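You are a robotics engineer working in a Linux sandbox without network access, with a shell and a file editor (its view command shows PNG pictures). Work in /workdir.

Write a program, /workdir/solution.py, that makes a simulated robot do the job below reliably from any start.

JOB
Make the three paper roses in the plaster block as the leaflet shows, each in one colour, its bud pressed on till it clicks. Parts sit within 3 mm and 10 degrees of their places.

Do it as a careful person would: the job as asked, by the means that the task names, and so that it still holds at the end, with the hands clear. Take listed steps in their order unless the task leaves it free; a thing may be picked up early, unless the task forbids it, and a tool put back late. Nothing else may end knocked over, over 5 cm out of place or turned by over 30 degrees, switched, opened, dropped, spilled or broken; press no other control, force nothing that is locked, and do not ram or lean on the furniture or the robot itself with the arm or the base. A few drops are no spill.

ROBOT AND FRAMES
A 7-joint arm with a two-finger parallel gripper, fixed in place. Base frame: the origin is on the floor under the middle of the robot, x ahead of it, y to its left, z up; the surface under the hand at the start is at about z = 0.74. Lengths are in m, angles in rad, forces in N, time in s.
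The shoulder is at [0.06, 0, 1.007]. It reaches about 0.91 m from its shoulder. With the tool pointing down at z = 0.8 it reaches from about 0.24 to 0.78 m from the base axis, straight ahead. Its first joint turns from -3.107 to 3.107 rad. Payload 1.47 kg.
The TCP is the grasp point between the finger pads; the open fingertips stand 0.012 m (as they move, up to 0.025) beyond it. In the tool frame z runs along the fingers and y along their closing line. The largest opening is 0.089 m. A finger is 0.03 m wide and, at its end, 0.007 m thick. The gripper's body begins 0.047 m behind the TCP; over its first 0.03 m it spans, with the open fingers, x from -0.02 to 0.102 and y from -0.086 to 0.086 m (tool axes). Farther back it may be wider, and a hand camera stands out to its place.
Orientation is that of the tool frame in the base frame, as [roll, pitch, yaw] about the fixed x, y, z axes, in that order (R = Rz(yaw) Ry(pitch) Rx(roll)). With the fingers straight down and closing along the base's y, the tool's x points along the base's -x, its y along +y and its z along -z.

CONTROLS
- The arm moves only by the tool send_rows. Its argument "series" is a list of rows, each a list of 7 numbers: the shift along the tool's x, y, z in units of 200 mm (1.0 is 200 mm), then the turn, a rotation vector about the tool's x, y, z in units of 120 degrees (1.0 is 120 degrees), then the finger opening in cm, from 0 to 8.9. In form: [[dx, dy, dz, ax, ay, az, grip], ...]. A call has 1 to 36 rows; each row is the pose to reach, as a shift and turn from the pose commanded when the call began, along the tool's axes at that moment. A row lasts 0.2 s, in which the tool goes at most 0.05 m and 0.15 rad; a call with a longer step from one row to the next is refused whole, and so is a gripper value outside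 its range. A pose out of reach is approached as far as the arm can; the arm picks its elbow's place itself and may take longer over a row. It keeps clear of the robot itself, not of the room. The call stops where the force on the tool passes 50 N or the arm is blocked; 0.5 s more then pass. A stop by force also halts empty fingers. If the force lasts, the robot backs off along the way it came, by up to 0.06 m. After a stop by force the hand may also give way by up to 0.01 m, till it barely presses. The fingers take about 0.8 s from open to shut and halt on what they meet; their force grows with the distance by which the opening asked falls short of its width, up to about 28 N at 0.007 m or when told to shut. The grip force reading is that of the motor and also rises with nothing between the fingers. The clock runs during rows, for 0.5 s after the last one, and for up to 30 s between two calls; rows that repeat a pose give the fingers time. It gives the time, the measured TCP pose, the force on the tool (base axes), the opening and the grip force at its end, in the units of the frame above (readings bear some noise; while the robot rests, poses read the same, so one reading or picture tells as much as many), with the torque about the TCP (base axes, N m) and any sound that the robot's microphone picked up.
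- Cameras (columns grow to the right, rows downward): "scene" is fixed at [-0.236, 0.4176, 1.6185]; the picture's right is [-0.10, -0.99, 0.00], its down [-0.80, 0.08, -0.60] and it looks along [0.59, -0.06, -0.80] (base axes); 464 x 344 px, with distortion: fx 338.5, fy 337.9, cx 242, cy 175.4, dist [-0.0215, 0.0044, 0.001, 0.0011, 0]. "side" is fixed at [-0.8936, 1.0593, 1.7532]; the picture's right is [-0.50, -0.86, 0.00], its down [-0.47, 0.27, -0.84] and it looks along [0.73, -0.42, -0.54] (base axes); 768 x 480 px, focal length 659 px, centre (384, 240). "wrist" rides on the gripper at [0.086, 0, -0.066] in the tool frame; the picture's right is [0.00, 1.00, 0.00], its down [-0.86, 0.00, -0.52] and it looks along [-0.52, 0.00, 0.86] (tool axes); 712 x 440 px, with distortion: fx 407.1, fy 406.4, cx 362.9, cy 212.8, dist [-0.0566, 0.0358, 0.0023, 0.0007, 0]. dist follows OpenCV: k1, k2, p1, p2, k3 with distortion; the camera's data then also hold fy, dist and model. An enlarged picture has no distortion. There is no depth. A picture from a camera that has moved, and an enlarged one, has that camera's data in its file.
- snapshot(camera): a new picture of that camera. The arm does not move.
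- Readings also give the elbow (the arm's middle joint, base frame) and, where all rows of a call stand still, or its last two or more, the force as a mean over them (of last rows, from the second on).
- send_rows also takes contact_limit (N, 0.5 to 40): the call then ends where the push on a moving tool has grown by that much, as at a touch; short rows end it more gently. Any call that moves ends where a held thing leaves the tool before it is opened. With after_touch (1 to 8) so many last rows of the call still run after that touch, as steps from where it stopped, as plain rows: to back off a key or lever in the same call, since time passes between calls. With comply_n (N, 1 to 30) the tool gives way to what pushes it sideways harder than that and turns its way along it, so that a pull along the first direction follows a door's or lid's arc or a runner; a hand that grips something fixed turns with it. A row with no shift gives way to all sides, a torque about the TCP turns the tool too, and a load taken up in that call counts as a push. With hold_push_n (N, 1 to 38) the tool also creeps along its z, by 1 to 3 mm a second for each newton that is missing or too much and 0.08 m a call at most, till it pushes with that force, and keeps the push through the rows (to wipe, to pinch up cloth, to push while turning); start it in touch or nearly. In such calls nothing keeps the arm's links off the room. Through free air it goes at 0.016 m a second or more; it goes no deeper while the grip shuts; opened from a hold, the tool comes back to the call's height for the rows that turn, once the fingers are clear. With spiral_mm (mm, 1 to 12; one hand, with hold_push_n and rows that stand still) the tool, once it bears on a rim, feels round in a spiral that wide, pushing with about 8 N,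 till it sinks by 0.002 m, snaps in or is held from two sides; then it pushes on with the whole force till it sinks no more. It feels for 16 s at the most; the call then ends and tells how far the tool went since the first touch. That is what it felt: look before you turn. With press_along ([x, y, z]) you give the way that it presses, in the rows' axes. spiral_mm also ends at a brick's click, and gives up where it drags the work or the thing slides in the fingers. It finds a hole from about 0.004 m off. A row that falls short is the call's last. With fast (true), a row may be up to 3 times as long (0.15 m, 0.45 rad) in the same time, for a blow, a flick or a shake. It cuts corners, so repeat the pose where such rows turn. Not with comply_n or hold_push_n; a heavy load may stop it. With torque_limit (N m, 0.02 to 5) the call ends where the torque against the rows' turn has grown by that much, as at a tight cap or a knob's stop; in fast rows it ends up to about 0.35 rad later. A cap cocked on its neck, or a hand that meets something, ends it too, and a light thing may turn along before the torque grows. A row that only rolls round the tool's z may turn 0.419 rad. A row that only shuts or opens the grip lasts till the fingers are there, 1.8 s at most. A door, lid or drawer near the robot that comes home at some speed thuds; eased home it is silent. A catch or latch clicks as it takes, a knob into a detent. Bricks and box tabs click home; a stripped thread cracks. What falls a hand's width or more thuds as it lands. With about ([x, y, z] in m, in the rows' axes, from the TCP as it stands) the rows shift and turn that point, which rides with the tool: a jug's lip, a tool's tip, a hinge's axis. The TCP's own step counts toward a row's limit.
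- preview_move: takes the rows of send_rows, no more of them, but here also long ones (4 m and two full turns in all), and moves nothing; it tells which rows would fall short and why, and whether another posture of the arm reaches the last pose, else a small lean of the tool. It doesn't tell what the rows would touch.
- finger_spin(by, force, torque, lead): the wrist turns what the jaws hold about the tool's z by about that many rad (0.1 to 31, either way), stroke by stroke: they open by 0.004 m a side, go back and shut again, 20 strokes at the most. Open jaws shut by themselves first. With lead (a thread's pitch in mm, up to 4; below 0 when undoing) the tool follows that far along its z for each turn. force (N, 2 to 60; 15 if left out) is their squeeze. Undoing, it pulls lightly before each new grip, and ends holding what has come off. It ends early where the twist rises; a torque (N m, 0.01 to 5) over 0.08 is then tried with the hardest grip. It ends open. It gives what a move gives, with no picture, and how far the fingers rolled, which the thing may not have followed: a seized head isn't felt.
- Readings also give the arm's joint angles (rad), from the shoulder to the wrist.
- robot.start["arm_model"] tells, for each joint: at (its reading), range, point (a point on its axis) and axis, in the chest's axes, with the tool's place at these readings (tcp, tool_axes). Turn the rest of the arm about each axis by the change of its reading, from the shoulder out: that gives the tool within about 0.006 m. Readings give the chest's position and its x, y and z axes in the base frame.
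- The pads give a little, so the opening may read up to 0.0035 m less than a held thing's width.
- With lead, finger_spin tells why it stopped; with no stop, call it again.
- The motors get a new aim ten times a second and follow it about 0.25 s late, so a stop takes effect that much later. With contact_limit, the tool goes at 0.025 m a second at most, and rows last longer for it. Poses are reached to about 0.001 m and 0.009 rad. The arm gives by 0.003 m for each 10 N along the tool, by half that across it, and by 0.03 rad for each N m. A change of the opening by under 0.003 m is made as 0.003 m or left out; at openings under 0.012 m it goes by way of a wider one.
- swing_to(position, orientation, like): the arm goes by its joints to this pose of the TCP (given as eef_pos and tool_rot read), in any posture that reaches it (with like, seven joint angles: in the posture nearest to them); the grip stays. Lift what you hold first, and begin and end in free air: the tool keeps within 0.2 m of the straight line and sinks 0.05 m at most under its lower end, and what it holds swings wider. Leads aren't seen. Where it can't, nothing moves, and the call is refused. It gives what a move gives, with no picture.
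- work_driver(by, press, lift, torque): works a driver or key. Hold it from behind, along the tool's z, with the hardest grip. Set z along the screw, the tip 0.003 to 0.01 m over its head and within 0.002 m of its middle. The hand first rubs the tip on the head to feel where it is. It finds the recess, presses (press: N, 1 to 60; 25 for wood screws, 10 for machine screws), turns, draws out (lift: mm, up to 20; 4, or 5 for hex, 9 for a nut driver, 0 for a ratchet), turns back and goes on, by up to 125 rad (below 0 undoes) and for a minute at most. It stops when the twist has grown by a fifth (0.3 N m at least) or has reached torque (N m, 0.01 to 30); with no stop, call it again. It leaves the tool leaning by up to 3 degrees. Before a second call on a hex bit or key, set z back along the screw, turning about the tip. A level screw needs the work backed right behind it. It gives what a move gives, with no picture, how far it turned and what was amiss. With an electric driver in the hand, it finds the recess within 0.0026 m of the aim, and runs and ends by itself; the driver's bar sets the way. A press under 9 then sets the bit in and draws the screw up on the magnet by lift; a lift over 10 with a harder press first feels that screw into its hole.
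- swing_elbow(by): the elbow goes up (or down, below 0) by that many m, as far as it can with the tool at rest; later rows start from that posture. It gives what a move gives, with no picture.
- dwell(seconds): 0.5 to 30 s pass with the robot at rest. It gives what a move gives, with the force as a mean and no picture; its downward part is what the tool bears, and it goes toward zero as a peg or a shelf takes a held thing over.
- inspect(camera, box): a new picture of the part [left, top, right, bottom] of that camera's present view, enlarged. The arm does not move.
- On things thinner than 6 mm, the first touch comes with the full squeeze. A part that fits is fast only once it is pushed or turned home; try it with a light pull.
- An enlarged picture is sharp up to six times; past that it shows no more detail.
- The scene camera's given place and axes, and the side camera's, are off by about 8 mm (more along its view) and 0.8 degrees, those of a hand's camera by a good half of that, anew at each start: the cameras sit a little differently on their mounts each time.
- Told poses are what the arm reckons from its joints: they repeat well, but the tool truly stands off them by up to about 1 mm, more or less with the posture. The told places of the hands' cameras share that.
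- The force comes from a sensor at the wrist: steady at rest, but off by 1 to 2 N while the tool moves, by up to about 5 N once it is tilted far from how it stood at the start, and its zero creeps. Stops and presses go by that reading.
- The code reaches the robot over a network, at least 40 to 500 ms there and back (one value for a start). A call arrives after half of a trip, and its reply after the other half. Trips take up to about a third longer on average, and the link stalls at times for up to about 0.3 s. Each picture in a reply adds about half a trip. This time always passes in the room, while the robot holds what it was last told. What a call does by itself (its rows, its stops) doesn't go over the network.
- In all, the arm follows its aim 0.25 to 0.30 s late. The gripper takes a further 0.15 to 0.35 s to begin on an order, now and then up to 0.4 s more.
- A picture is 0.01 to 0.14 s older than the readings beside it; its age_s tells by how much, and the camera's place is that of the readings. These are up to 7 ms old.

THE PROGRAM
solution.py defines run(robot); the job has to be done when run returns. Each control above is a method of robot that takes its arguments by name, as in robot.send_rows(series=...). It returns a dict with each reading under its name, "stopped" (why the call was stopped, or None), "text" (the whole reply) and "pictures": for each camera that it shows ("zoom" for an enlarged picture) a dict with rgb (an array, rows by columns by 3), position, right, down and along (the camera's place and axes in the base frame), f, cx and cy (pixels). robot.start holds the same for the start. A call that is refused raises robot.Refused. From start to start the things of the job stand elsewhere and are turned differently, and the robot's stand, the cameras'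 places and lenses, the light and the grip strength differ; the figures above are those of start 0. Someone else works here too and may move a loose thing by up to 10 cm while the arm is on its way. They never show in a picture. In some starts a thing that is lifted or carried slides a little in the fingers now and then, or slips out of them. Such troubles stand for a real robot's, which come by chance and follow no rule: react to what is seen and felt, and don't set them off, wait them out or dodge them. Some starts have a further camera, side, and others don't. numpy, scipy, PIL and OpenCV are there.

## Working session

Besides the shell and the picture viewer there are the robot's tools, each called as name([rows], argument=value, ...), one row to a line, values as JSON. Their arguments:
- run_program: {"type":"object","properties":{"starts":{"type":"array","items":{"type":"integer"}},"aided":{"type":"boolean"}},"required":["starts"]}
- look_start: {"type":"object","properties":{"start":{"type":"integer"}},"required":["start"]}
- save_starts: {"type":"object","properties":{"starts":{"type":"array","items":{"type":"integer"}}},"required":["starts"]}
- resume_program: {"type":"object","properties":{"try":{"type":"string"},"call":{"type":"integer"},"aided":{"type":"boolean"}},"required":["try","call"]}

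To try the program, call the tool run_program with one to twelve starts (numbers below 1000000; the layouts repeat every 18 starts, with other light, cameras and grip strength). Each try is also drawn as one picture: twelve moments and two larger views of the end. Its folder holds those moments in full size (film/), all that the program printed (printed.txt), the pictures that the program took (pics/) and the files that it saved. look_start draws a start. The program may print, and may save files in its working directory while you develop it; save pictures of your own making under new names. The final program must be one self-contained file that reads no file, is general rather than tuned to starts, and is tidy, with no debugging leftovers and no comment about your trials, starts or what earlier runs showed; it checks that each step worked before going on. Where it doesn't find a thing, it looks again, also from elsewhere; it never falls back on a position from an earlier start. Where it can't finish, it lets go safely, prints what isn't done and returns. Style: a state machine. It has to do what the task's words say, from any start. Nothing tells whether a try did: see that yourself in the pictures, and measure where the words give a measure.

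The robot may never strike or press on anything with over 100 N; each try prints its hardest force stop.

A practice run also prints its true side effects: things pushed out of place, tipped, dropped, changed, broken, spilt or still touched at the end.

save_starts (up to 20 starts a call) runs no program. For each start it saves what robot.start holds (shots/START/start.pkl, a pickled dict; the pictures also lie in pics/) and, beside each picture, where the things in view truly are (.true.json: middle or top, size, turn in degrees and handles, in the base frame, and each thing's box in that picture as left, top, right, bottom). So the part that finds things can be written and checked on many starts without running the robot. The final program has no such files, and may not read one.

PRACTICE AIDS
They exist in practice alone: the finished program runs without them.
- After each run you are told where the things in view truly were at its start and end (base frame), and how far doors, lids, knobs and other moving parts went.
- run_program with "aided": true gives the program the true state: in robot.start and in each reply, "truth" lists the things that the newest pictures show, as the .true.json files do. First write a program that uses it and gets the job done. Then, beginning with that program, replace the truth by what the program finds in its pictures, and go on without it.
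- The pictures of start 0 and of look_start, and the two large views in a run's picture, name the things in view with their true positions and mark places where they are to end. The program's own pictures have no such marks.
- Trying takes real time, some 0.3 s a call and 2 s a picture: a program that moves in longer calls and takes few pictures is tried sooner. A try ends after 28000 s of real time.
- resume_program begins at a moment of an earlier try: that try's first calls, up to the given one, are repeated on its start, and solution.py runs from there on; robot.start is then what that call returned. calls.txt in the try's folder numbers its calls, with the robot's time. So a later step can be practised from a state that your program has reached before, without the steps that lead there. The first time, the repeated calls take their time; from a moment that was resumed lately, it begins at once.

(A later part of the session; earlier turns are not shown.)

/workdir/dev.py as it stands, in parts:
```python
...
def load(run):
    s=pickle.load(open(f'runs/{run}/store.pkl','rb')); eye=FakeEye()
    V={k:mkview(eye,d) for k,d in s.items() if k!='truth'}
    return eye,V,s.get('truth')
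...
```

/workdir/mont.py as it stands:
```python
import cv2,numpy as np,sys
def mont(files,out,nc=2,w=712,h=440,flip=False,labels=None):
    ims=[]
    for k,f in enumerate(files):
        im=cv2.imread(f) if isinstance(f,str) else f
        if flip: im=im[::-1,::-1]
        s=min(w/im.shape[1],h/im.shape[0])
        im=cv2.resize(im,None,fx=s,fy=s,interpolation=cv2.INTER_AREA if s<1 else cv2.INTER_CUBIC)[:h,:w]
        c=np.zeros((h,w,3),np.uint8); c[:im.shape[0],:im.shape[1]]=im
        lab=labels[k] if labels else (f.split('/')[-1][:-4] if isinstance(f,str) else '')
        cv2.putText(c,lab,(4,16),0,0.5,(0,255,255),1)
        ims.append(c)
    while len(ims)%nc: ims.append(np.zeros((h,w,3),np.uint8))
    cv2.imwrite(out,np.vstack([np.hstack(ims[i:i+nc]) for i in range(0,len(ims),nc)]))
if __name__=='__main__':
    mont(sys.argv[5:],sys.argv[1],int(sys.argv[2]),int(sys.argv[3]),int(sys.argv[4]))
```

```bash
cd /workdir && cat dev_run.py mk.sh build.sh off.py ck.py lg.sh sv.py dev.py; ls runs
```

```text
import pickle,time,traceback,os,sys
np.set_printoptions(precision=2,suppress=True,linewidth=200)
DEV=dict(stop=None,resume=None,loud=False)
LOG=open('log.txt','w'); STORE=[]; CK={}
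def log(*a,loud=False):
    print(*a,file=LOG); LOG.flush()
    if loud or DEV['loud']: print(*a)
def ps(p): return f'{p.p} tilt {p.tilt/DEG:.1f} spin {p.spin/DEG:.1f}'
class Spy:
    def __init__(s,r): s.r=r; s.start=r.start; s.Refused=r.Refused; s.n=0; s.truth={}; s.clock=0
    def __getattr__(s,name):
        f=getattr(s.r,name)
        def call(**kw):
            s.n+=1
            try: r=f(**kw)
            except s.Refused as e: log('   REFUSED',s.n,name,e); raise
            s.clock=r.get('clock',s.clock)
            for t in r.get('truth',[]): s.truth[t['name']+str(np.round(t['centre'],2))]=t
            s.last_truth=r.get('truth') or getattr(s,'last_truth',None)
            if name in('send_rows','swing_to'):
                ex={k:v for k,v in kw.items() if k not in('series','position','orientation','like')}
                snd=[l for l in r['text'].split('\n') if any(w in l.lower() for w in('sound','click','thud','heard'))]
                log(f'   {s.n} {name[:5]} {len(kw.get("series",[]))} {ex or ""} p',np.array(r['eef_pos'])*1000,'w %.1f'%(r['grip_width']*1000),'F',np.array(r['ft_force']),r['stopped'] or '',snd or '')
            return r
        return call
def _store(f):
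    def g(s,*a,**k):
        v=f(s,*a,**k); v.index=len(STORE); spy=s.arm.robot
        STORE.append(dict(png=cv2.imencode('.jpg',v.rgb,[1,97,cv2.IMWRITE_JPEG_SAMPLING_FACTOR,cv2.IMWRITE_JPEG_SAMPLING_FACTOR_444])[1],f=v.f,c=v.centre,p=v.tool.p,R=v.tool.R,screens=v.screens,call=spy.n,state=DEV.get('state'),fits=[],truth=getattr(spy,'last_truth',None)))
        log(f'   {spy.n} picture #{v.index}')
        return v
    return g
Eye.wide=_store(Eye.wide); Eye.close=_store(Eye.close)
_fit,_depth=fit,[0]
def _note(name,shape,views,r,start=None):
    log(f'   {name} {shape.name} #{[getattr(v,"index",None) for v in views]} sup {r.support:.2f} det {r.detail:.2f} n {r.count}',ps(r.pose),'' if start is None else f'moved {r.pose(shape.middle)-start(shape.middle)} {r.pose.angle(start)/DEG:.1f}deg')
    for v in views:
        if hasattr(v,'index'): STORE[v.index]['fits'].append((shape.name,r.pose.p,r.pose.R,r.support,r.detail))
def fit(shape,colour,views,pose,*a,**k):
    r=_fit(shape,colour,views,pose,*a,**k)
    if not _depth[0]: _note('fit',shape,views,r,pose)
    return r
def _quiet(f,note=None):
    def g(*a,**k):
        _depth[0]+=1
        try: r=f(*a,**k)
        finally: _depth[0]-=1
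        if note and not _depth[0]: note(a,r)
        return r
    return g
recognise=_quiet(recognise,lambda a,r:_note('recognise',a[0],a[2],r))
recognise_standing=_quiet(recognise_standing,lambda a,r:_note('standing',STEM,a[0],r))
Bench.update=_quiet(Bench.update,lambda a,r:log('   spots',[(s.colour,*np.int32(s.middle[:2]).tolist(),round(s.radius),'S'*s.standing) for s in a[0].spots]))
SHAPES={s.name:s for s in (STEM,*LAYERS)}
def checkpoint(j):
    b=j.bench; P=lambda p:p and (p.p,p.R)
    return dict(call=j.arm.robot.n,left=len(j.steps),mount=P(j.eye.mount),mat=j.eye.palette.mat,block=P(b.block),table=b.table,leaflet=P(b.leaflet),spots=[tuple(s) for s in b.spots],
      roses=[[(p.shape.name,p.colour,P(p.pose)) for p in r] for r in b.roses],mats=b.mats.astype(np.float16),free=b.free,aim=P(j.arm.aim),grip=j.arm.grip)
def restore(j,c):
    P=lambda p:p and Pose(*p)
    j.steps=STEPS[-c['left']:]; j.eye.mount=P(c['mount']); j.eye.palette=Palette.__new__(Palette); j.eye.palette.mat=c['mat']; j.eye.palette.known=True
    b=j.bench=Bench(P(c['block'])); b.table=c['table']; b.leaflet=P(c['leaflet']); b.spots=[Spot(*s) for s in c['spots']]
    b.roses=[[Part(SHAPES[n],co,P(p)) for n,co,p in r] for r in c['roses']]; b.mats=c['mats'].astype(np.float32); b.free=c['free']; b.mosaic=bench_mosaic([],2.0)
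    j.arm.aim=P(c['aim']); j.arm.grip=c['grip']; j.pilot=Pilot(j.arm,j.eye,b)
class Stop(Exception): pass
def _state(name):
    f=getattr(Job,name)
    def g(j):
        st=j.steps[0] if j.steps else None
        DEV['state']=f'{len(STEPS)-len(j.steps)}:{name}'
        if name=='locate' and j.setbacks==0:
            CK.setdefault(len(STEPS)-len(j.steps),checkpoint(j))
            if DEV['stop'] is not None and len(STEPS)-len(j.steps)>=DEV['stop']: raise Stop()
        log(f'{DEV["state"]} {st and st.shape.name} {st and st.rose} call {j.arm.robot.n} t {j.arm.robot.clock:.0f} real {time.time()-T0:.0f}')
        try: return f(j)
        except Setback as e:
            log(f'SETBACK {DEV["state"]} {st and st.shape.name} call {j.arm.robot.n}: {str(e)[:110]}',loud=True); raise
    setattr(Job,name,g)
for _n in 'survey calibrate locate grasp align insert release press verify recover finish give_up set_down'.split():
    if hasattr(Job,_n): _state(_n)
def _tell(name,show):
    f=getattr(Job,name)
    def g(j,*a,**k):
        t=time.process_time(); r=f(j,*a,**k); log(f'   {name} ({time.process_time()-t:.1f}s)',show(j,r)); return r
    setattr(Job,name,g)
_tell('choose_grasp',lambda j,r:f'cost {r[0].cost:.1f} open {r[1]:.0f} in part: {ps(r[0].pose)} tool {ps(j.part.pose*r[0].pose)}')
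_tell('bring',lambda j,r:f'err {j.arm.pose.p-j.arm.aim.p} part err {(j.arm.pose*j.held).p-(j.arm.aim*j.held).p} at {(j.arm.pose*j.held).p} seat {j.placing.pose.p} cost {j.placing.cost:.1f} x {j.arm.aim.R[:,0]} z {j.arm.aim.axis}')
_tell('measure_held',lambda j,r:f'held {j.held.p} axis {j.held.axis}')
def run(robot):
    global T0; T0=time.time()
    spy=Spy(robot); saved=None
    if DEV['resume']:
        saved=pickle.load(open(f'/workdir/runs/{DEV["resume"][0]}/ck.pkl','rb'))
        spy.start={**saved['start'],**{k:v for k,v in robot.start.items() if k!='pictures'}}; spy.start['pictures']=saved['start']['pictures']
    job=Job(spy)
    if saved:
        c=saved['ck'][DEV['resume'][1]]; restore(job,c); spy.n=c['call']; job.survey_=job.survey; 
        first=[True]
        def survey():
            if first[0]: first[0]=False; return job.locate
            return job.survey_()
        job.survey=survey
    try: job.run()
    except Stop: pass
    except Exception: log(traceback.format_exc()[-1500:],loud=True)
    log(f'END left {len(job.steps)} calls {spy.n} pictures {len(STORE)} t {spy.clock:.0f} real {time.time()-T0:.0f} cpu {time.process_time():.0f}',loud=True)
    st={k:v for k,v in spy.start.items() if k!='pictures'}; st['pictures']={'wrist':job.eye.lens}
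    pickle.dump(dict(start=st,ck=CK),open('ck.pkl','wb'))
    pickle.dump(dict(views=STORE,mount=(job.eye.mount.p,job.eye.mount.R),mat=job.eye.palette and job.eye.palette.mat),open('store.pkl','wb'))
#!/bin/bash
# mk.sh "python statements" : dev build with options
cd /workdir; echo "$1" > /tmp/opt.py; ./build.sh dev_run.py /tmp/opt.py; python3 -c "import ast;ast.parse(open('solution.py').read())"
#!/bin/bash
# build.sh [extra files] -> solution.py ; lib.py is always the plain concatenation
cd /workdir; python3 - "$@" <<'PY'
import glob,sys
parts=[open(f).read().strip('\n') for f in sorted(glob.glob('src/*.py'))]
text='\n\n\n'.join(parts)+'\n'
open('lib.py','w').write(text)
if sys.argv[1:]!=['lib']:
    open('solution.py','w').write(text+''.join('\n\n'+open(f).read() for f in sys.argv[1:]))
PY
"""offline job from a checkpoint"""
import os,sys,pickle,numpy as np
os.chdir('/workdir'); os.system('./build.sh lib')
src=open('lib.py').read()+'\n'+open('dev_run.py').read().replace("open('log.txt','w')","open('/tmp/off_log.txt','w')")
exec(compile(src,'off_lib','exec'),globals())
class Still:
    class Refused(Exception): pass
    def __init__(s,start): s.start=start; s.n=0; s.clock=0
def offline(run,k,opening=None):
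    saved=pickle.load(open(f'runs/{run}/ck.pkl','rb')); j=Job(Still(saved['start'])); restore(j,saved['ck'][k])
    if opening is not None: j.arm.reply=dict(j.arm.reply,grip_width=opening/1000)
    return j
import pickle,sys
print({k:c['call'] for k,c in pickle.load(open(f'/workdir/runs/{sys.argv[1]}/ck.pkl','rb'))['ck'].items()})
#!/bin/bash
# lg.sh RUN FROM TO [all]: log of steps FROM..TO
awk -v a=$2 -v b=$3 '/^[0-9]+:/{split($1,x,":"); s=x[1]+0} s>=a && s<=b' /workdir/runs/$1/log.txt | if [ -z "$4" ]; then grep -v -E "picture #|swing 0  p.*\]  *$|send_ [0-9]+  p.*\]  *$"; else grep -v "picture #"; fi | sed -e 's/stopped in row/STOP/; s/: the force on the tool changed[^[]*/ /; s/  */ /g' | cut -c1-220
"""sv.py RUN i j k.. | state-substring : montage of stored views with fits"""
from dev import *
SH={s.name:s for s in (STEM,SPIKE,BLOCK,LEAFLET,*LAYERS)}
def views(run):
    s=pickle.load(open(f'runs/{run}/store.pkl','rb')); eye=FakeEye(); eye.mount=Pose(*s['mount'])
    eye.palette=Palette.__new__(Palette); eye.palette.mat=s['mat']
    out=[]
    for d in s['views']:
        v=mkview(eye,d); v.d=d; out.append(v)
    return out
if __name__=='__main__':
    V=views(sys.argv[1]); args=sys.argv[2:]; raw='raw' in args; args=[a for a in args if a!='raw']
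    idx=[int(a) for a in args] if args[0].lstrip('-').isdigit() else [i for i,v in enumerate(V) if any(a in v.d['state'] for a in args)]
    ims=[]
    for i in idx:
        v=V[i]; im=bgr(v,0.75)
        if not raw:
            for n,p,R,s,d in v.d['fits']: draw(v,SH[n],Pose(p,R),im=im,r=1.0 if len(idx)<7 else 1.5)
        ims.append(im)
    nc=1 if len(idx)==1 else 2 if len(idx)<=4 else 3 if len(idx)<=9 else 4 if len(idx)<=16 else 6
    w=min(900,1500//nc)
    mont(ims,'v/a.png',nc,w,int(w*0.75),labels=[f'{i} {V[i].d["state"]}' for i in idx])
import pickle,cv2,numpy as np,sys,time,os
os.system('./build.sh lib')
from lib import *
import lib
from mont import mont
np.set_printoptions(precision=2,suppress=True,linewidth=200)
class FakeEye(Eye):
    def __init__(s): s.mount=CAMERA; s.palette=None
def mkview(eye,d):
    A=d['R']@CAMERA.R
    pic=dict(f=d['f'],cx=d['c'][0],cy=d['c'][1],rgb=cv2.imdecode(d['png'],1),right=A[:,0],down=A[:,1],along=A[:,2])
    v=View(eye,pic,d['p'],d['screens'] if 'screens' in d else list(corners(finger_boxes(d['opening']+1)+[-1,1]))); v.truth=d.get('truth'); return v
def load(run):
    s=pickle.load(open(f'runs/{run}/store.pkl','rb')); eye=FakeEye()
    V={k:mkview(eye,d) for k,d in s.items() if k!='truth'}
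    return eye,V,s.get('truth')
def bgr(v,g=1.0): return np.clip(255*(v.rgb/255.)**g,0,255).astype(np.uint8)[...,::-1].copy()
def dots(im,uv,col=(0,255,255),r=1.3):
    for q in np.reshape(uv,(-1,2)):
        if np.all(abs(q)<5000): cv2.circle(im,tuple(int(x) for x in q*8),int(r*8),col,-1,cv2.LINE_AA,3)
RUNS=['009_start0','009_start7','009_start9','009_start11']
PAL=np.array([[60,0,60],[0,0,0],[140,120,90],[60,120,170],[0,200,0],[0,0,230],[255,255,255],[220,130,255]],np.uint8)
def prep(run):
    eye,V,T=load(run); S=[v for k,v in V.items() if k.startswith('survey')]
    eye.palette=Palette(S); b=find_block(S,790)
    top=calibrate(eye,S+[v for k,v in V.items() if k.startswith('cal')],b)
    for v in V.values():
        for k in ('covered','classes'): v.__dict__.pop(k,None)
    return eye,V,T,S,b,top
def draw(v,shape,pose,g=0.7,im=None,r=1.2):
    im=bgr(v,g) if im is None else im
    P,N,W,D=shape.edges(pose.local(v.camera.p)); uv=v.project(pose(P))
    dots(im,uv[W==1],r=r); dots(im,uv[W<1],(255,255,0),r=r); return im
def kind(name):
    sh=STEM if 'stem' in name else CALYX if 'calyx' in name else LARGE if 'large' in name else MEDIUM if 'medium' in name else SMALL if 'small' in name else BUD
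    co=RED if 'red' in name else PINK if 'pink' in name else CREAM if 'cream' in name else GREEN
    return sh,co
def old_eye():
    eye=FakeEye(); eye.mount=Pose(CAMERA.p+[-2.173,5.558,4.809],turn(np.array([-2.784,-1.352,4.795])*1e-3)@CAMERA.R)
    eye.palette=Palette([old_view(eye,'004_start2/calyx_top'),old_view(eye,'004_start2/calyx_side')]); return eye
def old_view(eye,n,opening=88):
    d=pickle.load(open(f'runs/{n}.pkl','rb')); return View(eye,d['pic'],d['p']*1000,list(corners(finger_boxes(opening+1)+[-1,1])))
def refit(build,x,sig,items,reaches,pose_sig=[.5,.5,.5,.01,.01,.05]):
    """items: [view,pose,colour(,sig)] ; joint GN on shape params and per-view poses"""
    x0=np.array(x,float); x=x0.copy(); P0=[it[1] for it in items]; n=len(x)
    for reach in reaches:
        sh=build(x); shs=[build(x+1e-5*e) for e in np.eye(n)]
        H=np.diag(1/np.array(sig,float)**2); g=-H@(x-x0); back=[]
        for it,p0 in zip(items,P0):
            v,pose,co=it[:3]; e=pose.local(v.camera.p); P,N,W,D=sh.edges(e); W=W*0+1
            off,cl,seen=find_edges(v,pose(P),N@pose.R.T,reach,co)
            Js=np.zeros((len(P),n))
            for i,s2 in enumerate(shs):
                P2=s2.edges(e)[0]
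                if len(P2)==len(P): Js[:,i]=np.clip(((P2-P)*N).sum(1)/1e-5,-30,30)
            Nw=N@pose.R.T; Jp=np.c_[Nw,np.cross(pose(P)-pose.p,Nw)]
            w=W*cl*seen/(1+(off/(0.4*reach))**2)/(0.1+.4*reach)**2
            A=np.diag(1/np.array(it[3] if len(it)>3 else pose_sig)**2); away=np.r_[pose.p-p0.p,turn_vector(pose.R@p0.R.T)]
            Hpp=Jp.T*w@Jp+A; gp=Jp.T*w@off-A@away; Hsp=Js.T*w@Jp; K=np.linalg.inv(Hpp)
            H=H+Js.T*w@Js-Hsp@K@Hsp.T; g=g+Js.T*w@off-Hsp@K@gp; back.append((K,gp,Hsp))
        dx=np.linalg.solve(H,g); x=x+dx
        for it,(K,gp,Hsp) in zip(items,back):
            d=K@(gp-Hsp.T@dx); it[1]=Pose(it[1].p+d[:3],turn(d[3:])@it[1].R)
    return x
002_start2
003_start2
004_start2
005_start2
006_start2
007_start2
008_start2
009_start0
009_start11
009_start7
009_start9
010_start7
011_start7
012_start7
013_start7
014_start7
015_start7
016_start7
```

```bash
cd /workdir && ./lg.sh 016_start7 15 17 | head -60; python3 ck.py 016_start7; python3 sv.py 016_start7 16:locate; ls runs/016_start7; nproc; free -g
```

```text
15:locate bud 0 call 630 t 0 real 0
 recognise bud #[0, 1] sup 0.75 det 0.00 n 154 [635. 20.73 753.49] tilt 89.6 spin -26.2 
15:grasp bud 0 call 634 t 895 real 6
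 choose_grasp (2.6s) cost 0.5 open 28 in part: [22.26 -0. 28. ] tilt 90.0 spin -0.0 tool [655.07 40. 775.97] tilt 179.6 spin -136.2
 fit bud #[2] sup 0.71 det 0.00 n 92 [635.7 20.48 753.99] tilt 91.3 spin -136.7 moved [ 0.79 -0.35 0.08] 1.8deg
 639 send_ 9 {'contact_limit': 4} p [656.4 39.7 775.8] w 27.3 F [-0.8 -0.4 0. ] 
 fit bud #[3] sup 0.71 det 0.00 n 64 [635.43 20.29 808.97] tilt 92.1 spin -138.4 moved [ 0.4 -0.69 -0.11] 1.9deg
 measure_held (0.0s) held [-28.67 -0.16 21.4 ] axis [1. 0.04 0.04]
15:align bud 0 call 642 t 909 real 26
 fit small ring #[4, 5] sup 0.80 det 0.26 n 214 [290.56 397.16 876.45] tilt 0.4 spin 53.9 moved [ 0.92 1.65 -0.34] 0.8deg
 fit spike #[4, 5] sup 0.91 det 0.00 n 43 [290.49 397.94 754.42] tilt 0.1 spin 23.3 moved [-1. -0.97 0.01] 0.0deg
 fit bud #[6] sup 0.75 det 0.00 n 63 [204. 443.36 899.56] tilt 0.3 spin 128.0 moved [ 0.04 -0.24 -0.39] 0.3deg
 measure_held (0.1s) held [-29.06 -0.03 21.53] axis [1. 0.04 0.05]
15:insert bud 0 call 651 t 923 real 51
 bring (0.0s) err [-0.09 0.08 0.45] part err [-0.23 0.12 0.35] at [290.07 397.82 896.78] seat [290.3 397.7 886.42] cost 3.0 x [-0. 0.06 1. ] z [ 0.62 -0.79 0.05]
 656 send_ 9 {'contact_limit': 3} p [277.4 416.3 915.5] w 15.1 F [-0.9 0.6 1.1] 
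 657 send_ 1 {'contact_limit': 5} p [277.3 415.4 914.5] w 15.1 F [-0.8 0.4 1.1] 
15:release bud 0 call 657 t 935 real 67
15:press bud 0 call 659 t 938 real 74
 665 send_ 19 {'contact_limit': 3} p [291.7 398.9 936.6] w 0.0 F [-0.7 -0.4 1.3] STOP 17 
 666 send_ 5 {'contact_limit': 36} p [291.5 399.4 936.3] w 0.0 F [-0.8 -0.7 5.2] 
 667 send_ 2 {'contact_limit': 36} p [291.9 399.3 936.2] w 0.0 F [-0.6 -0.6 6.5] 
 668 send_ 3 {'contact_limit': 36} p [292.6 400.4 936. ] w 0.0 F [-0.7 -0.5 9.3] 
 669 send_ 2 {'contact_limit': 36} p [292.9 400.6 935.9] w 0.0 F [-0.6 -0.6 10.6] 
 670 send_ 2 {'contact_limit': 36} p [292.5 400.9 935.9] w 0.0 F [-0.7 -0.4 12.1] 
 671 send_ 2 {'contact_limit': 36} p [293.1 401.3 935.5] w 0.0 F [-0.8 -0.4 13.2] 
 672 send_ 2 {'contact_limit': 36} p [293.1 401.2 934.7] w 0.0 F [-0.5 -0.3 15. ] ['heard: snap']
15:verify bud 0 call 674 t 962 real 129
 fit small ring #[7, 8] sup 0.61 det 0.54 n 338 [291.25 398.11 875.99] tilt 4.6 spin 47.4 moved [ 0.1 0.57 -0.5 ] 7.5deg
16:locate bud 1 call 680 t 968 real 136
 recognise bud #[9, 10] sup 0.70 det 0.00 n 158 [235.97 760.86 747.97] tilt 89.4 spin -5.4 
16:grasp bud 1 call 684 t 972 real 141
SETBACK 16:grasp bud call 684: the fingers can't get at the part
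16:give_up bud 1 call 684 t 972 real 142
END left 2 calls 684 pictures 11 t 972 real 142 cpu 7
{15: 630, 16: 680}
calls.txt
ck.pkl
film
film.png
log.txt
pics
printed.txt
solution.py
store.pkl
2
               total        used        free      shared  buff/cache   available
Mem:               3           0           3           0           0           3
Swap:              0           0           0
```

View /workdir/v/a.png

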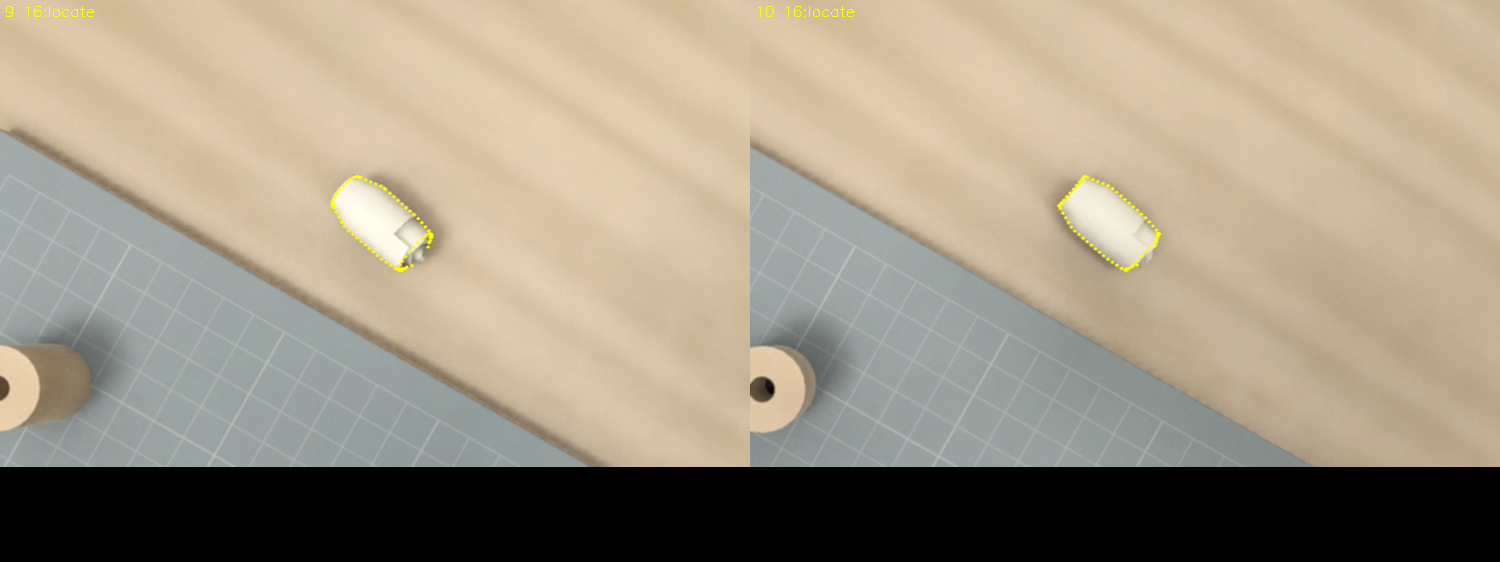

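```bash
cd /workdir && ls shots/7 shots/7/pics; python3 - <<'E'
import json,glob,numpy as np
np.set_printoptions(precision=0,suppress=True)
d=json.load(open(glob.glob('shots/7/pics/*scene.true.json')[0]))
print(type(d), d.keys() if isinstance(d,dict) else len(d))
T=d if isinstance(d,list) else d.get('things') or list(d.values())[0]
for t in T:
    if 'bud' in t['name']: print(t)
print([t['name'] for t in T])
E
```

```text
shots/7:
pics
start.pkl

shots/7/pics:
000_scene.json
000_scene.png
000_scene.true.json
000_side.json
000_side.png
000_side.true.json
000_wrist.json
000_wrist.png
000_wrist.true.json
<class 'dict'> dict_keys(['time_s', 'things'])
['plaster block', 'rose stem', 'green calyx', 'red large petal ring', 'red medium petal ring', 'red small petal ring', 'rose stem', 'green calyx', 'cream large petal ring', 'cream medium petal ring', 'cream small petal ring', 'rose stem', 'green calyx', 'pink large petal ring', 'pink medium petal ring', 'pink small petal ring']
```

```bash
cd /workdir && python3 - <<'E'
import json,glob,numpy as np
np.set_printoptions(precision=0,suppress=True)
for s in range(18):
    T={}
    for f in glob.glob(f'shots/{s}/pics/*.true.json'):
        for t in json.load(open(f))['things']:
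            T[(t['name'],tuple(np.round(t.get('centre',t.get('top')),3)))]=t
    out=[]
    for (n,c),t in T.items():
        if 'bud' in n or 'block' in n:
            c=np.array(c)*1000; out.append(f"{n[:7]} {c} r{np.hypot(c[0]-60,c[1]):.0f}")
    print(s,len(T),out)
t=[t for t in T.values()]
print(t[1]); print(t[3])
E
cat runs/016_start7/printed.txt | head; ls runs/016_start7/film | head -20
```

```text
0 16 ['plaster [428. 411. 765.] r552']
1 16 ['plaster [421. 383. 765.] r526']
2 16 ['plaster [486. -44. 765.] r428']
3 16 ['plaster [438. 327. 765.] r500']
4 16 ['plaster [517.   6. 765.] r457']
5 16 ['plaster [478.  80. 765.] r426']
6 16 ['plaster [495. -36. 765.] r436']
7 16 ['plaster [365. 428. 765.] r526']
8 16 ['plaster [491. -32. 765.] r432']
9 16 ['plaster [465.  46. 765.] r408']
10 16 ['plaster [526. 109. 765.] r479']
11 16 ['plaster [464. 374. 765.] r551']
12 16 ['plaster [428. 384. 765.] r532']
13 16 ['plaster [469.   3. 765.] r409']
14 16 ['plaster [434. -57. 765.] r378']
15 16 ['plaster [354. 404. 765.] r500']
16 16 ['plaster [467. 263. 765.] r485']
17 16 ['plaster [497.  92. 765.] r447']
{'name': 'rose stem', 'centre': [0.529, 0.506, 0.815], 'size': [0.06, 0.017, 0.139], 'yaw': -92.0, 'tilt': 0, 'foot_top_z': [0.746, 0.885], 'box': [110, 202, 131, 238]}
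{'name': 'red large petal ring', 'centre': [0.361, 0.543, 0.755], 'size': [0.056, 0.054, 0.018], 'yaw': -131.0, 'tilt': 0, 'foot_top_z': [0.746, 0.764], 'box': [147, 276, 175, 300]}
SETBACK 16:grasp bud call 684: the fingers can't get at the part
Not done: 2 parts are not fitted (the fingers can't get at the part).
END left 2 calls 684 pictures 11 t 972 real 142 cpu 7
00_891s.png
01_891s.png
02_891s.png
03_940s.png
04_940s.png
05_940s.png
06_940s.png
07_940s.png
08_940s.png
09_972s.png
10_972s.png
11_972s.png
```

View /workdir/runs/016_start7/film.png

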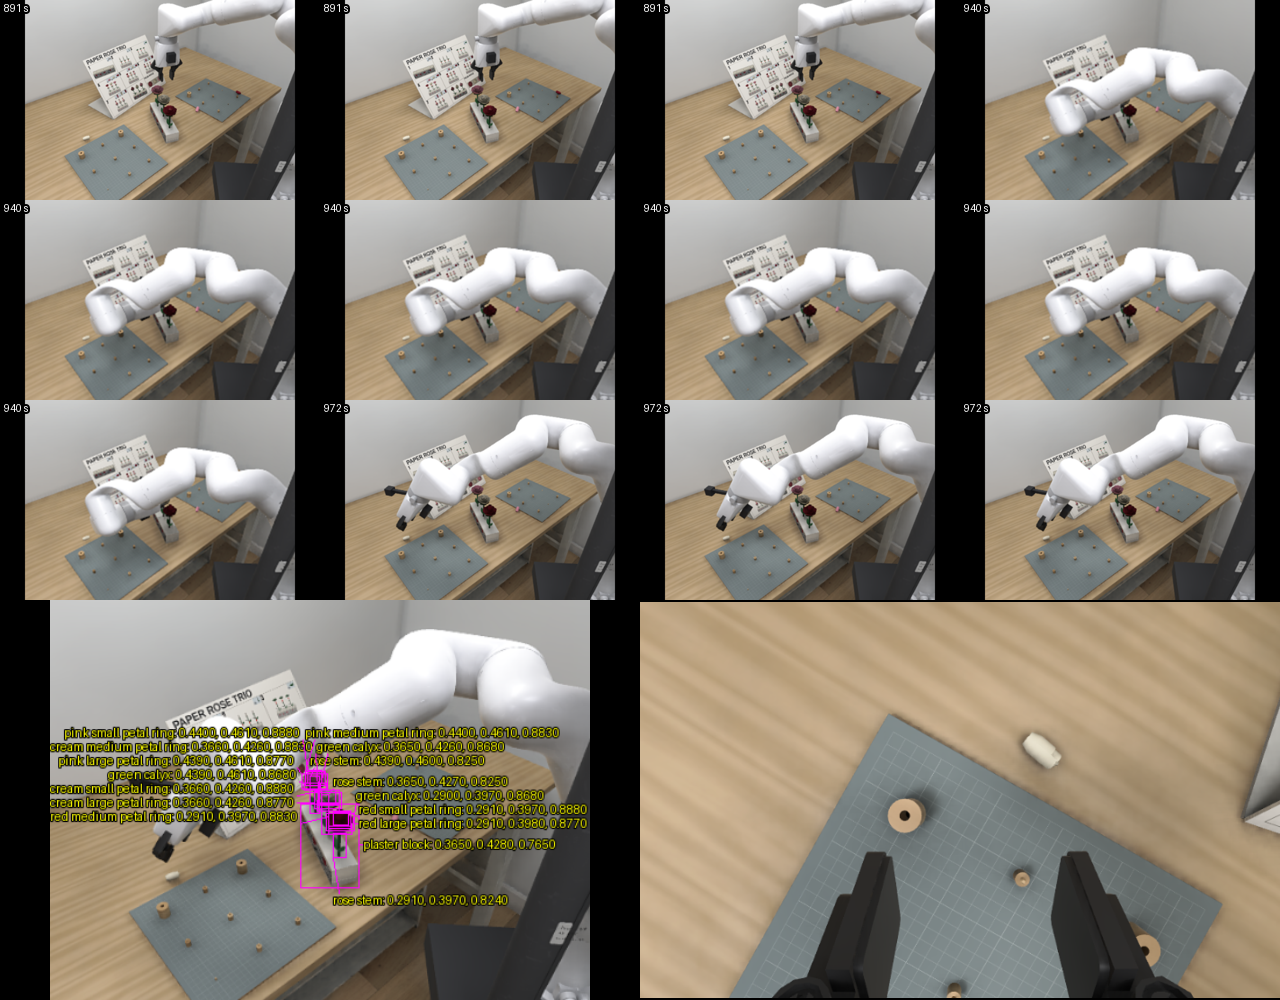

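```bash
cd /workdir && python3 - <<'E'
import cv2,numpy as np
from mont import mont
ims=[cv2.resize(cv2.imread(f'shots/{s}/pics/000_scene.png')[20:300,:],None,fx=1.3,fy=1.3,interpolation=cv2.INTER_CUBIC) for s in range(18)]
mont(ims[:9],'v/a.png',3,603,364,labels=[str(i) for i in range(9)])
mont(ims[9:],'v/b.png',3,603,364,labels=[str(i) for i in range(9,18)])
E
```

```text
(no output)
```

View /workdir/v/a.png

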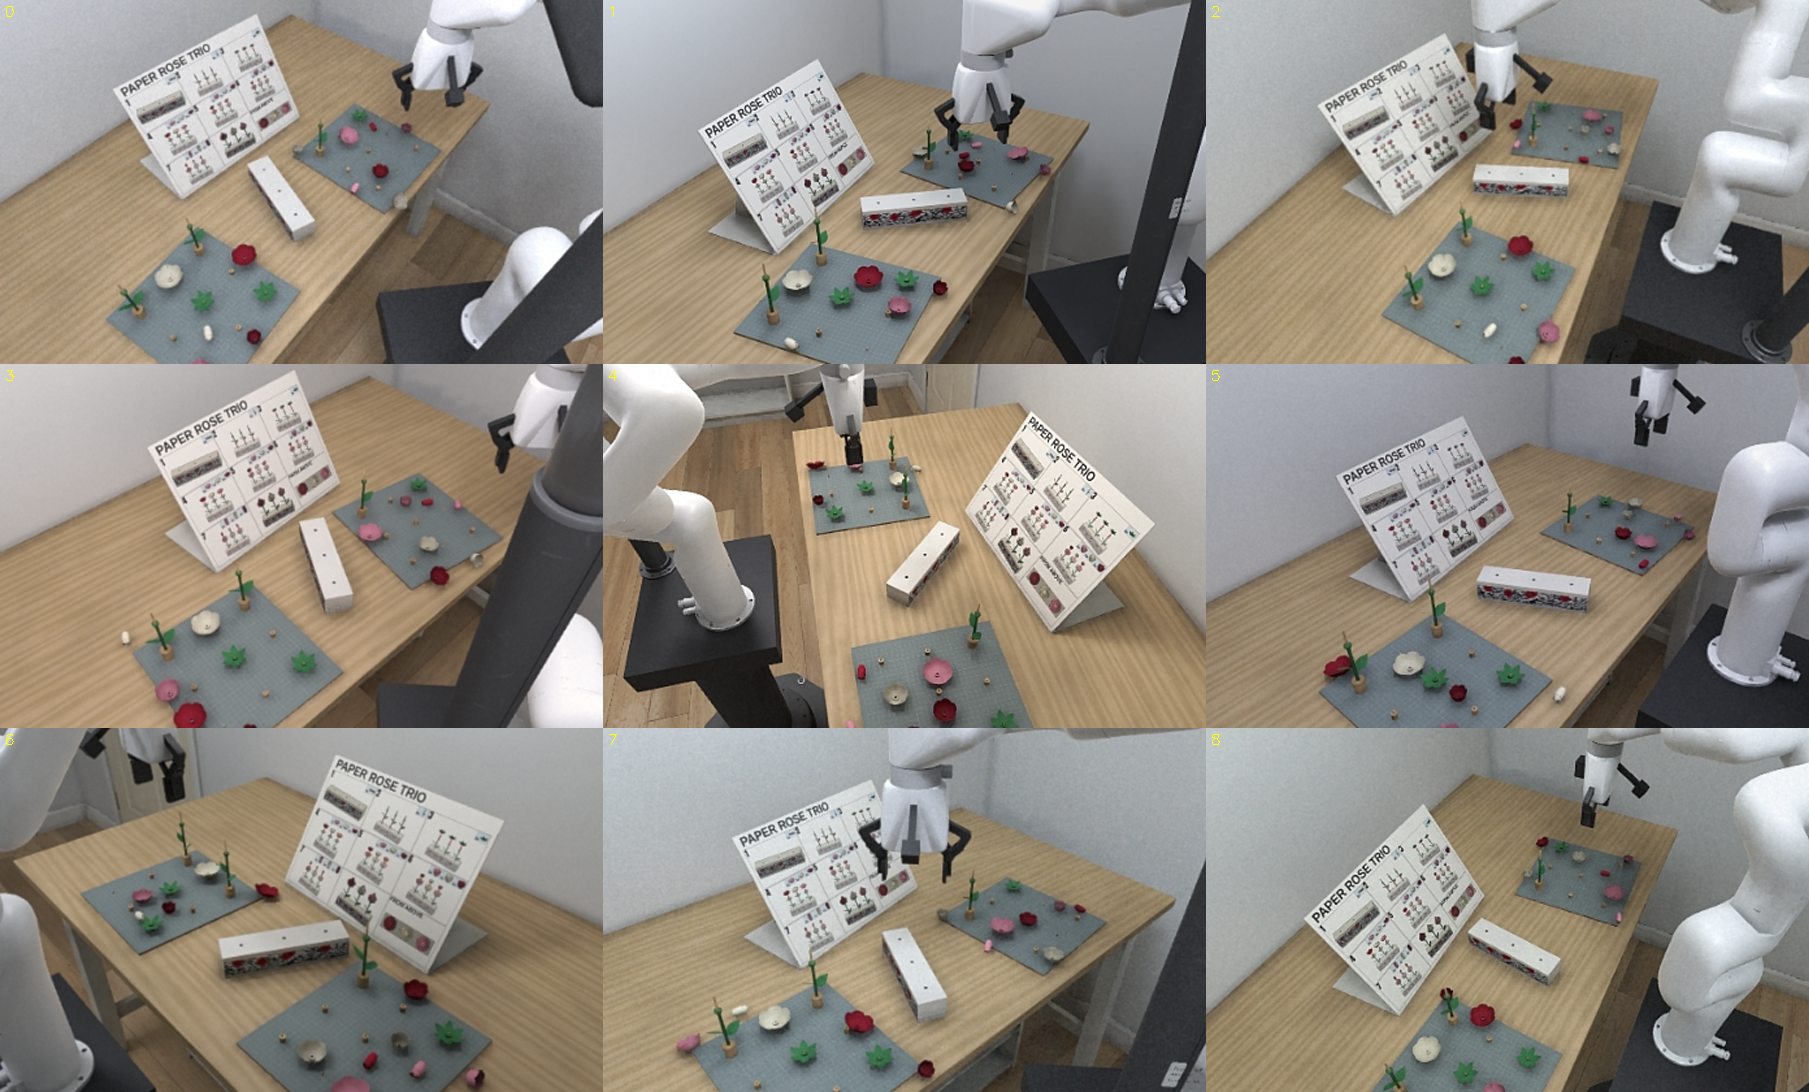

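View /workdir/v/b.png

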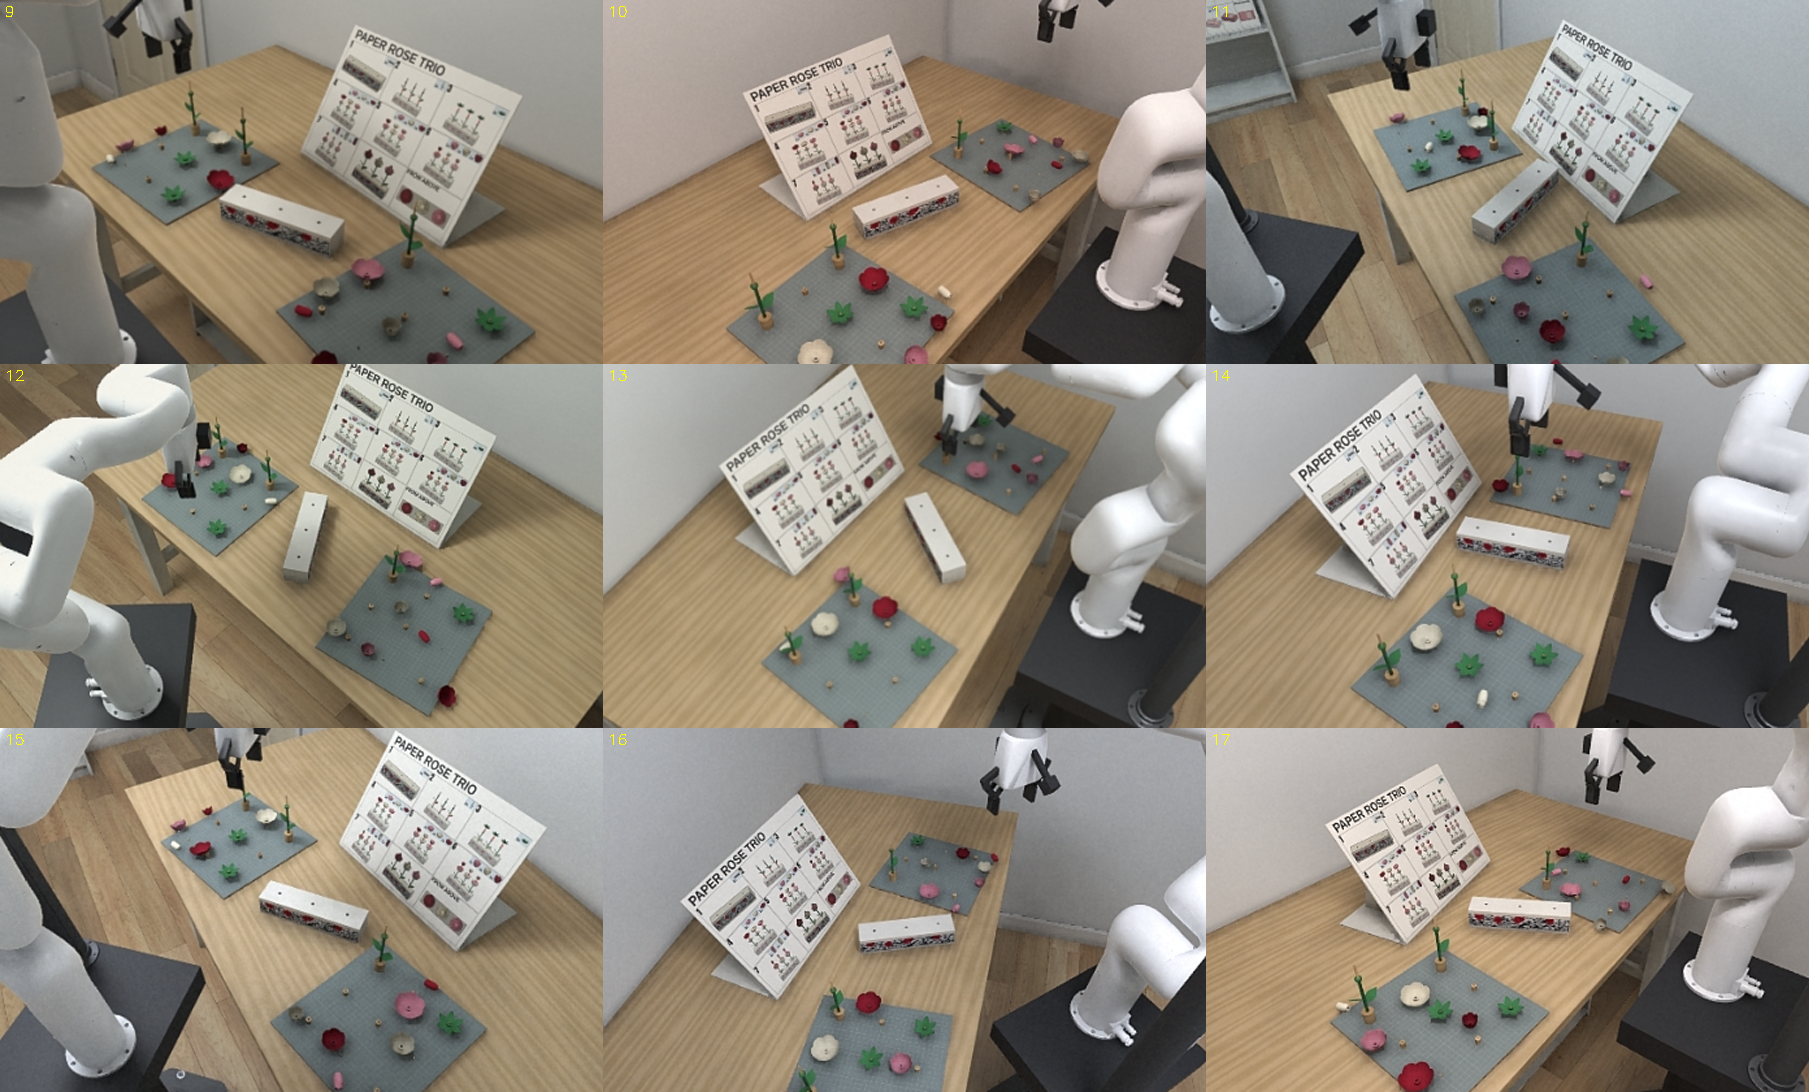

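```bash
cd /workdir && for r in 010 011 012 013 014 015 016; do grep -h -A8 ":verify" runs/${r}_start7/log.txt | grep " fit " | sed 's/  */ /g' | cut -c1-170; done; python3 sv.py 016_start7 3 4 6 7 8
```

```text
 fit stem #[29, 30] sup 0.68 det 0.89 n 647 [290.86 397.04 754.64] tilt 0.1 spin 23.3 moved [-0.06 -0.03 0.86] 0.3deg
 fit stem #[38, 39] sup 0.68 det 0.91 n 647 [364.69 428.58 754.4 ] tilt 0.7 spin 23.5 moved [-0.81 -0.08 0.63] 0.6deg
 fit stem #[47, 48] sup 0.74 det 0.89 n 603 [437.75 459.76 754.72] tilt 0.1 spin 23.0 moved [-0.19 0.13 1. ] 0.1deg
 fit calyx #[7, 8] sup 0.86 det 0.80 n 272 [290.59 397.81 861.96] tilt 0.4 spin 23.5 moved [-0.36 0.44 -0.59] 0.5deg
 fit calyx #[16, 17] sup 0.84 det 0.75 n 272 [364.46 428.72 862.06] tilt 0.4 spin 23.4 moved [-0.22 0.04 -0.7 ] 0.4deg
 fit calyx #[25, 26] sup 0.85 det 0.77 n 272 [438.01 460.67 862.05] tilt 0.5 spin 23.2 moved [ 0.46 0.5 -1.27] 0.4deg
 fit large ring #[34, 35] sup 0.91 det 0.81 n 271 [290.45 397.36 867.92] tilt 0.2 spin 53.2 moved [0.32 0.53 0.42] 0.2deg
 fit large ring #[43, 44] sup 0.76 det 0.74 n 272 [363.83 427.92 866.08] tilt 1.8 spin 52.9 moved [-0.08 -0.43 -1.59] 1.8deg
 fit large ring #[52, 53] sup 0.88 det 0.78 n 272 [437.03 459.88 868.11] tilt 0.3 spin 52.9 moved [-0.28 0.43 0.26] 0.4deg
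 fit medium ring #[61, 62] sup 0.90 det 0.81 n 272 [290.65 396.82 873.14] tilt 0.4 spin 23.4 moved [ 0.56 -0.02 0.29] 0.5deg
 fit medium ring #[70, 71] sup 0.90 det 0.82 n 272 [364.49 428.84 873.02] tilt 0.3 spin 22.9 moved [-0.03 -0.14 -0.07] 0.4deg
 fit medium ring #[12, 13] sup 0.90 det 0.81 n 272 [437.46 459.76 872.95] tilt 0.2 spin 22.3 moved [ 0.37 -0.26 0.44] 0.8deg
 fit small ring #[12, 13] sup 0.87 det 0.80 n 326 [289.52 395.52 876.79] tilt 0.6 spin 53.5 moved [-0.66 -1.59 -0.96] 0.7deg
 fit small ring #[21, 22] sup 0.87 det 0.80 n 330 [365.37 426.11 877.6 ] tilt 1.2 spin 52.7 moved [ 1.28 -2.43 -0.22] 1.2deg
 fit small ring #[30, 31] sup 0.90 det 0.88 n 322 [438.97 460.91 877.65] tilt 1.7 spin 53.5 moved [ 1.85 1.36 -0.02] 1.8deg
 fit small ring #[7, 8] sup 0.61 det 0.54 n 338 [291.25 398.11 875.99] tilt 4.6 spin 47.4 moved [ 0.1 0.57 -0.5 ] 7.5deg
```

View /workdir/v/a.png

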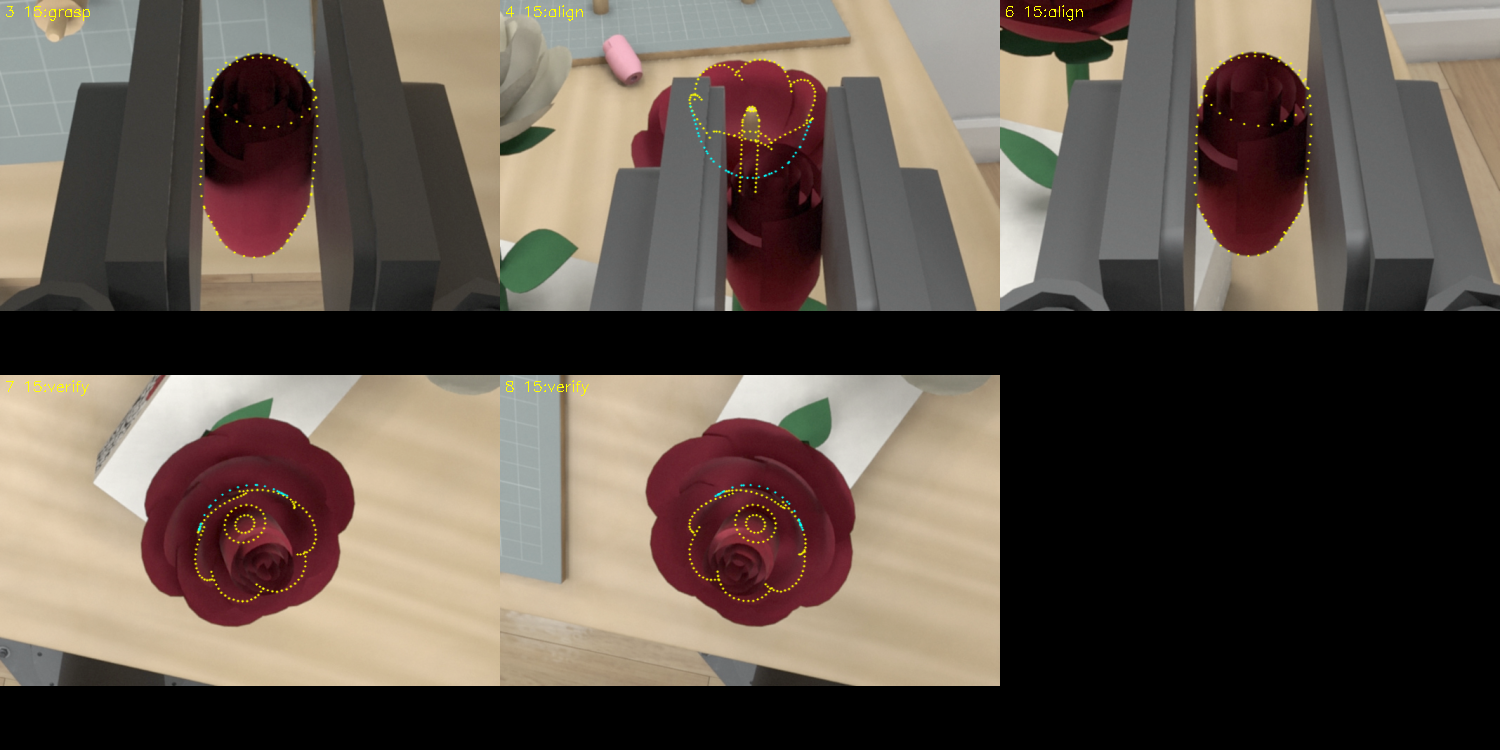

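```bash
cd /workdir && for r in 014 015; do echo $r; ./lg.sh ${r}_start7 15 15 all | grep -A22 ":press" | cut -c1-150; done; tail -n 22 runs/016_start7/calls.txt | cut -c1-260 | head -16
```

```text
014
015
15:press bud 0 call 660 t 936 real 71
 661 send_ 3 p [276.3 416.3 964.9] w 0.0 F [-0.8 0.5 1. ] 
 662 send_ 5 p [ 276. 416.2 1075.2] w 0.0 F [-0.7 0.5 1.2] 
 663 swing 0 p [ 307.6 369.5 1001.5] w 0.0 F [-0.2 -0.5 0.7] 
 664 swing 0 p [ 290.1 398. 1024.4] w 0.0 F [-1. -0.2 -0.4] 
 665 send_ 3 p [290.1 397.7 959.7] w 0.0 F [-1.1 -0.7 0.2] 
 666 send_ 27 {'contact_limit': 3} p [290.1 398.6 936.4] w 0.0 F [-0.8 -0.5 1.5] STOP 27 
 667 send_ 13 {'contact_limit': 12} p [291. 399.7 935.7] w 0.0 F [-0.8 -0.6 10.7] 
 668 send_ 17 {'contact_limit': 22} p [291.7 400.5 934.6] w 0.0 F [-0.5 -0.5 21.9] ['heard: snap']
 669 send_ 21 {'contact_limit': 33} p [292. 401.2 934.3] w 0.0 F [-0.3 -0.4 37.3] 
 670 send_ 6 p [286.3 391.4 953.5] w 0.0 F [-0.8 -0.6 0.2] 
SETBACK 15:press bud call 670: the arm did not get there
15:give_up bud 0 call 670 t 965 real 139
END left 3 calls 670 pictures 7 t 965 real 139 cpu 5
663 945.5 s swing_to
664 946.9 s send_rows
665 950.9 s send_rows
666 952.5 s send_rows
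667 953.6 s send_rows
668 954.8 s send_rows
669 955.8 s send_rows
670 956.8 s send_rows
671 957.8 s send_rows
672 958.9 s send_rows
673 961.5 s send_rows
674 962.5 s send_rows
675 963.7 s send_rows
676 965.3 s send_rows
677 966.6 s send_rows
678 966.6 s inspect
```

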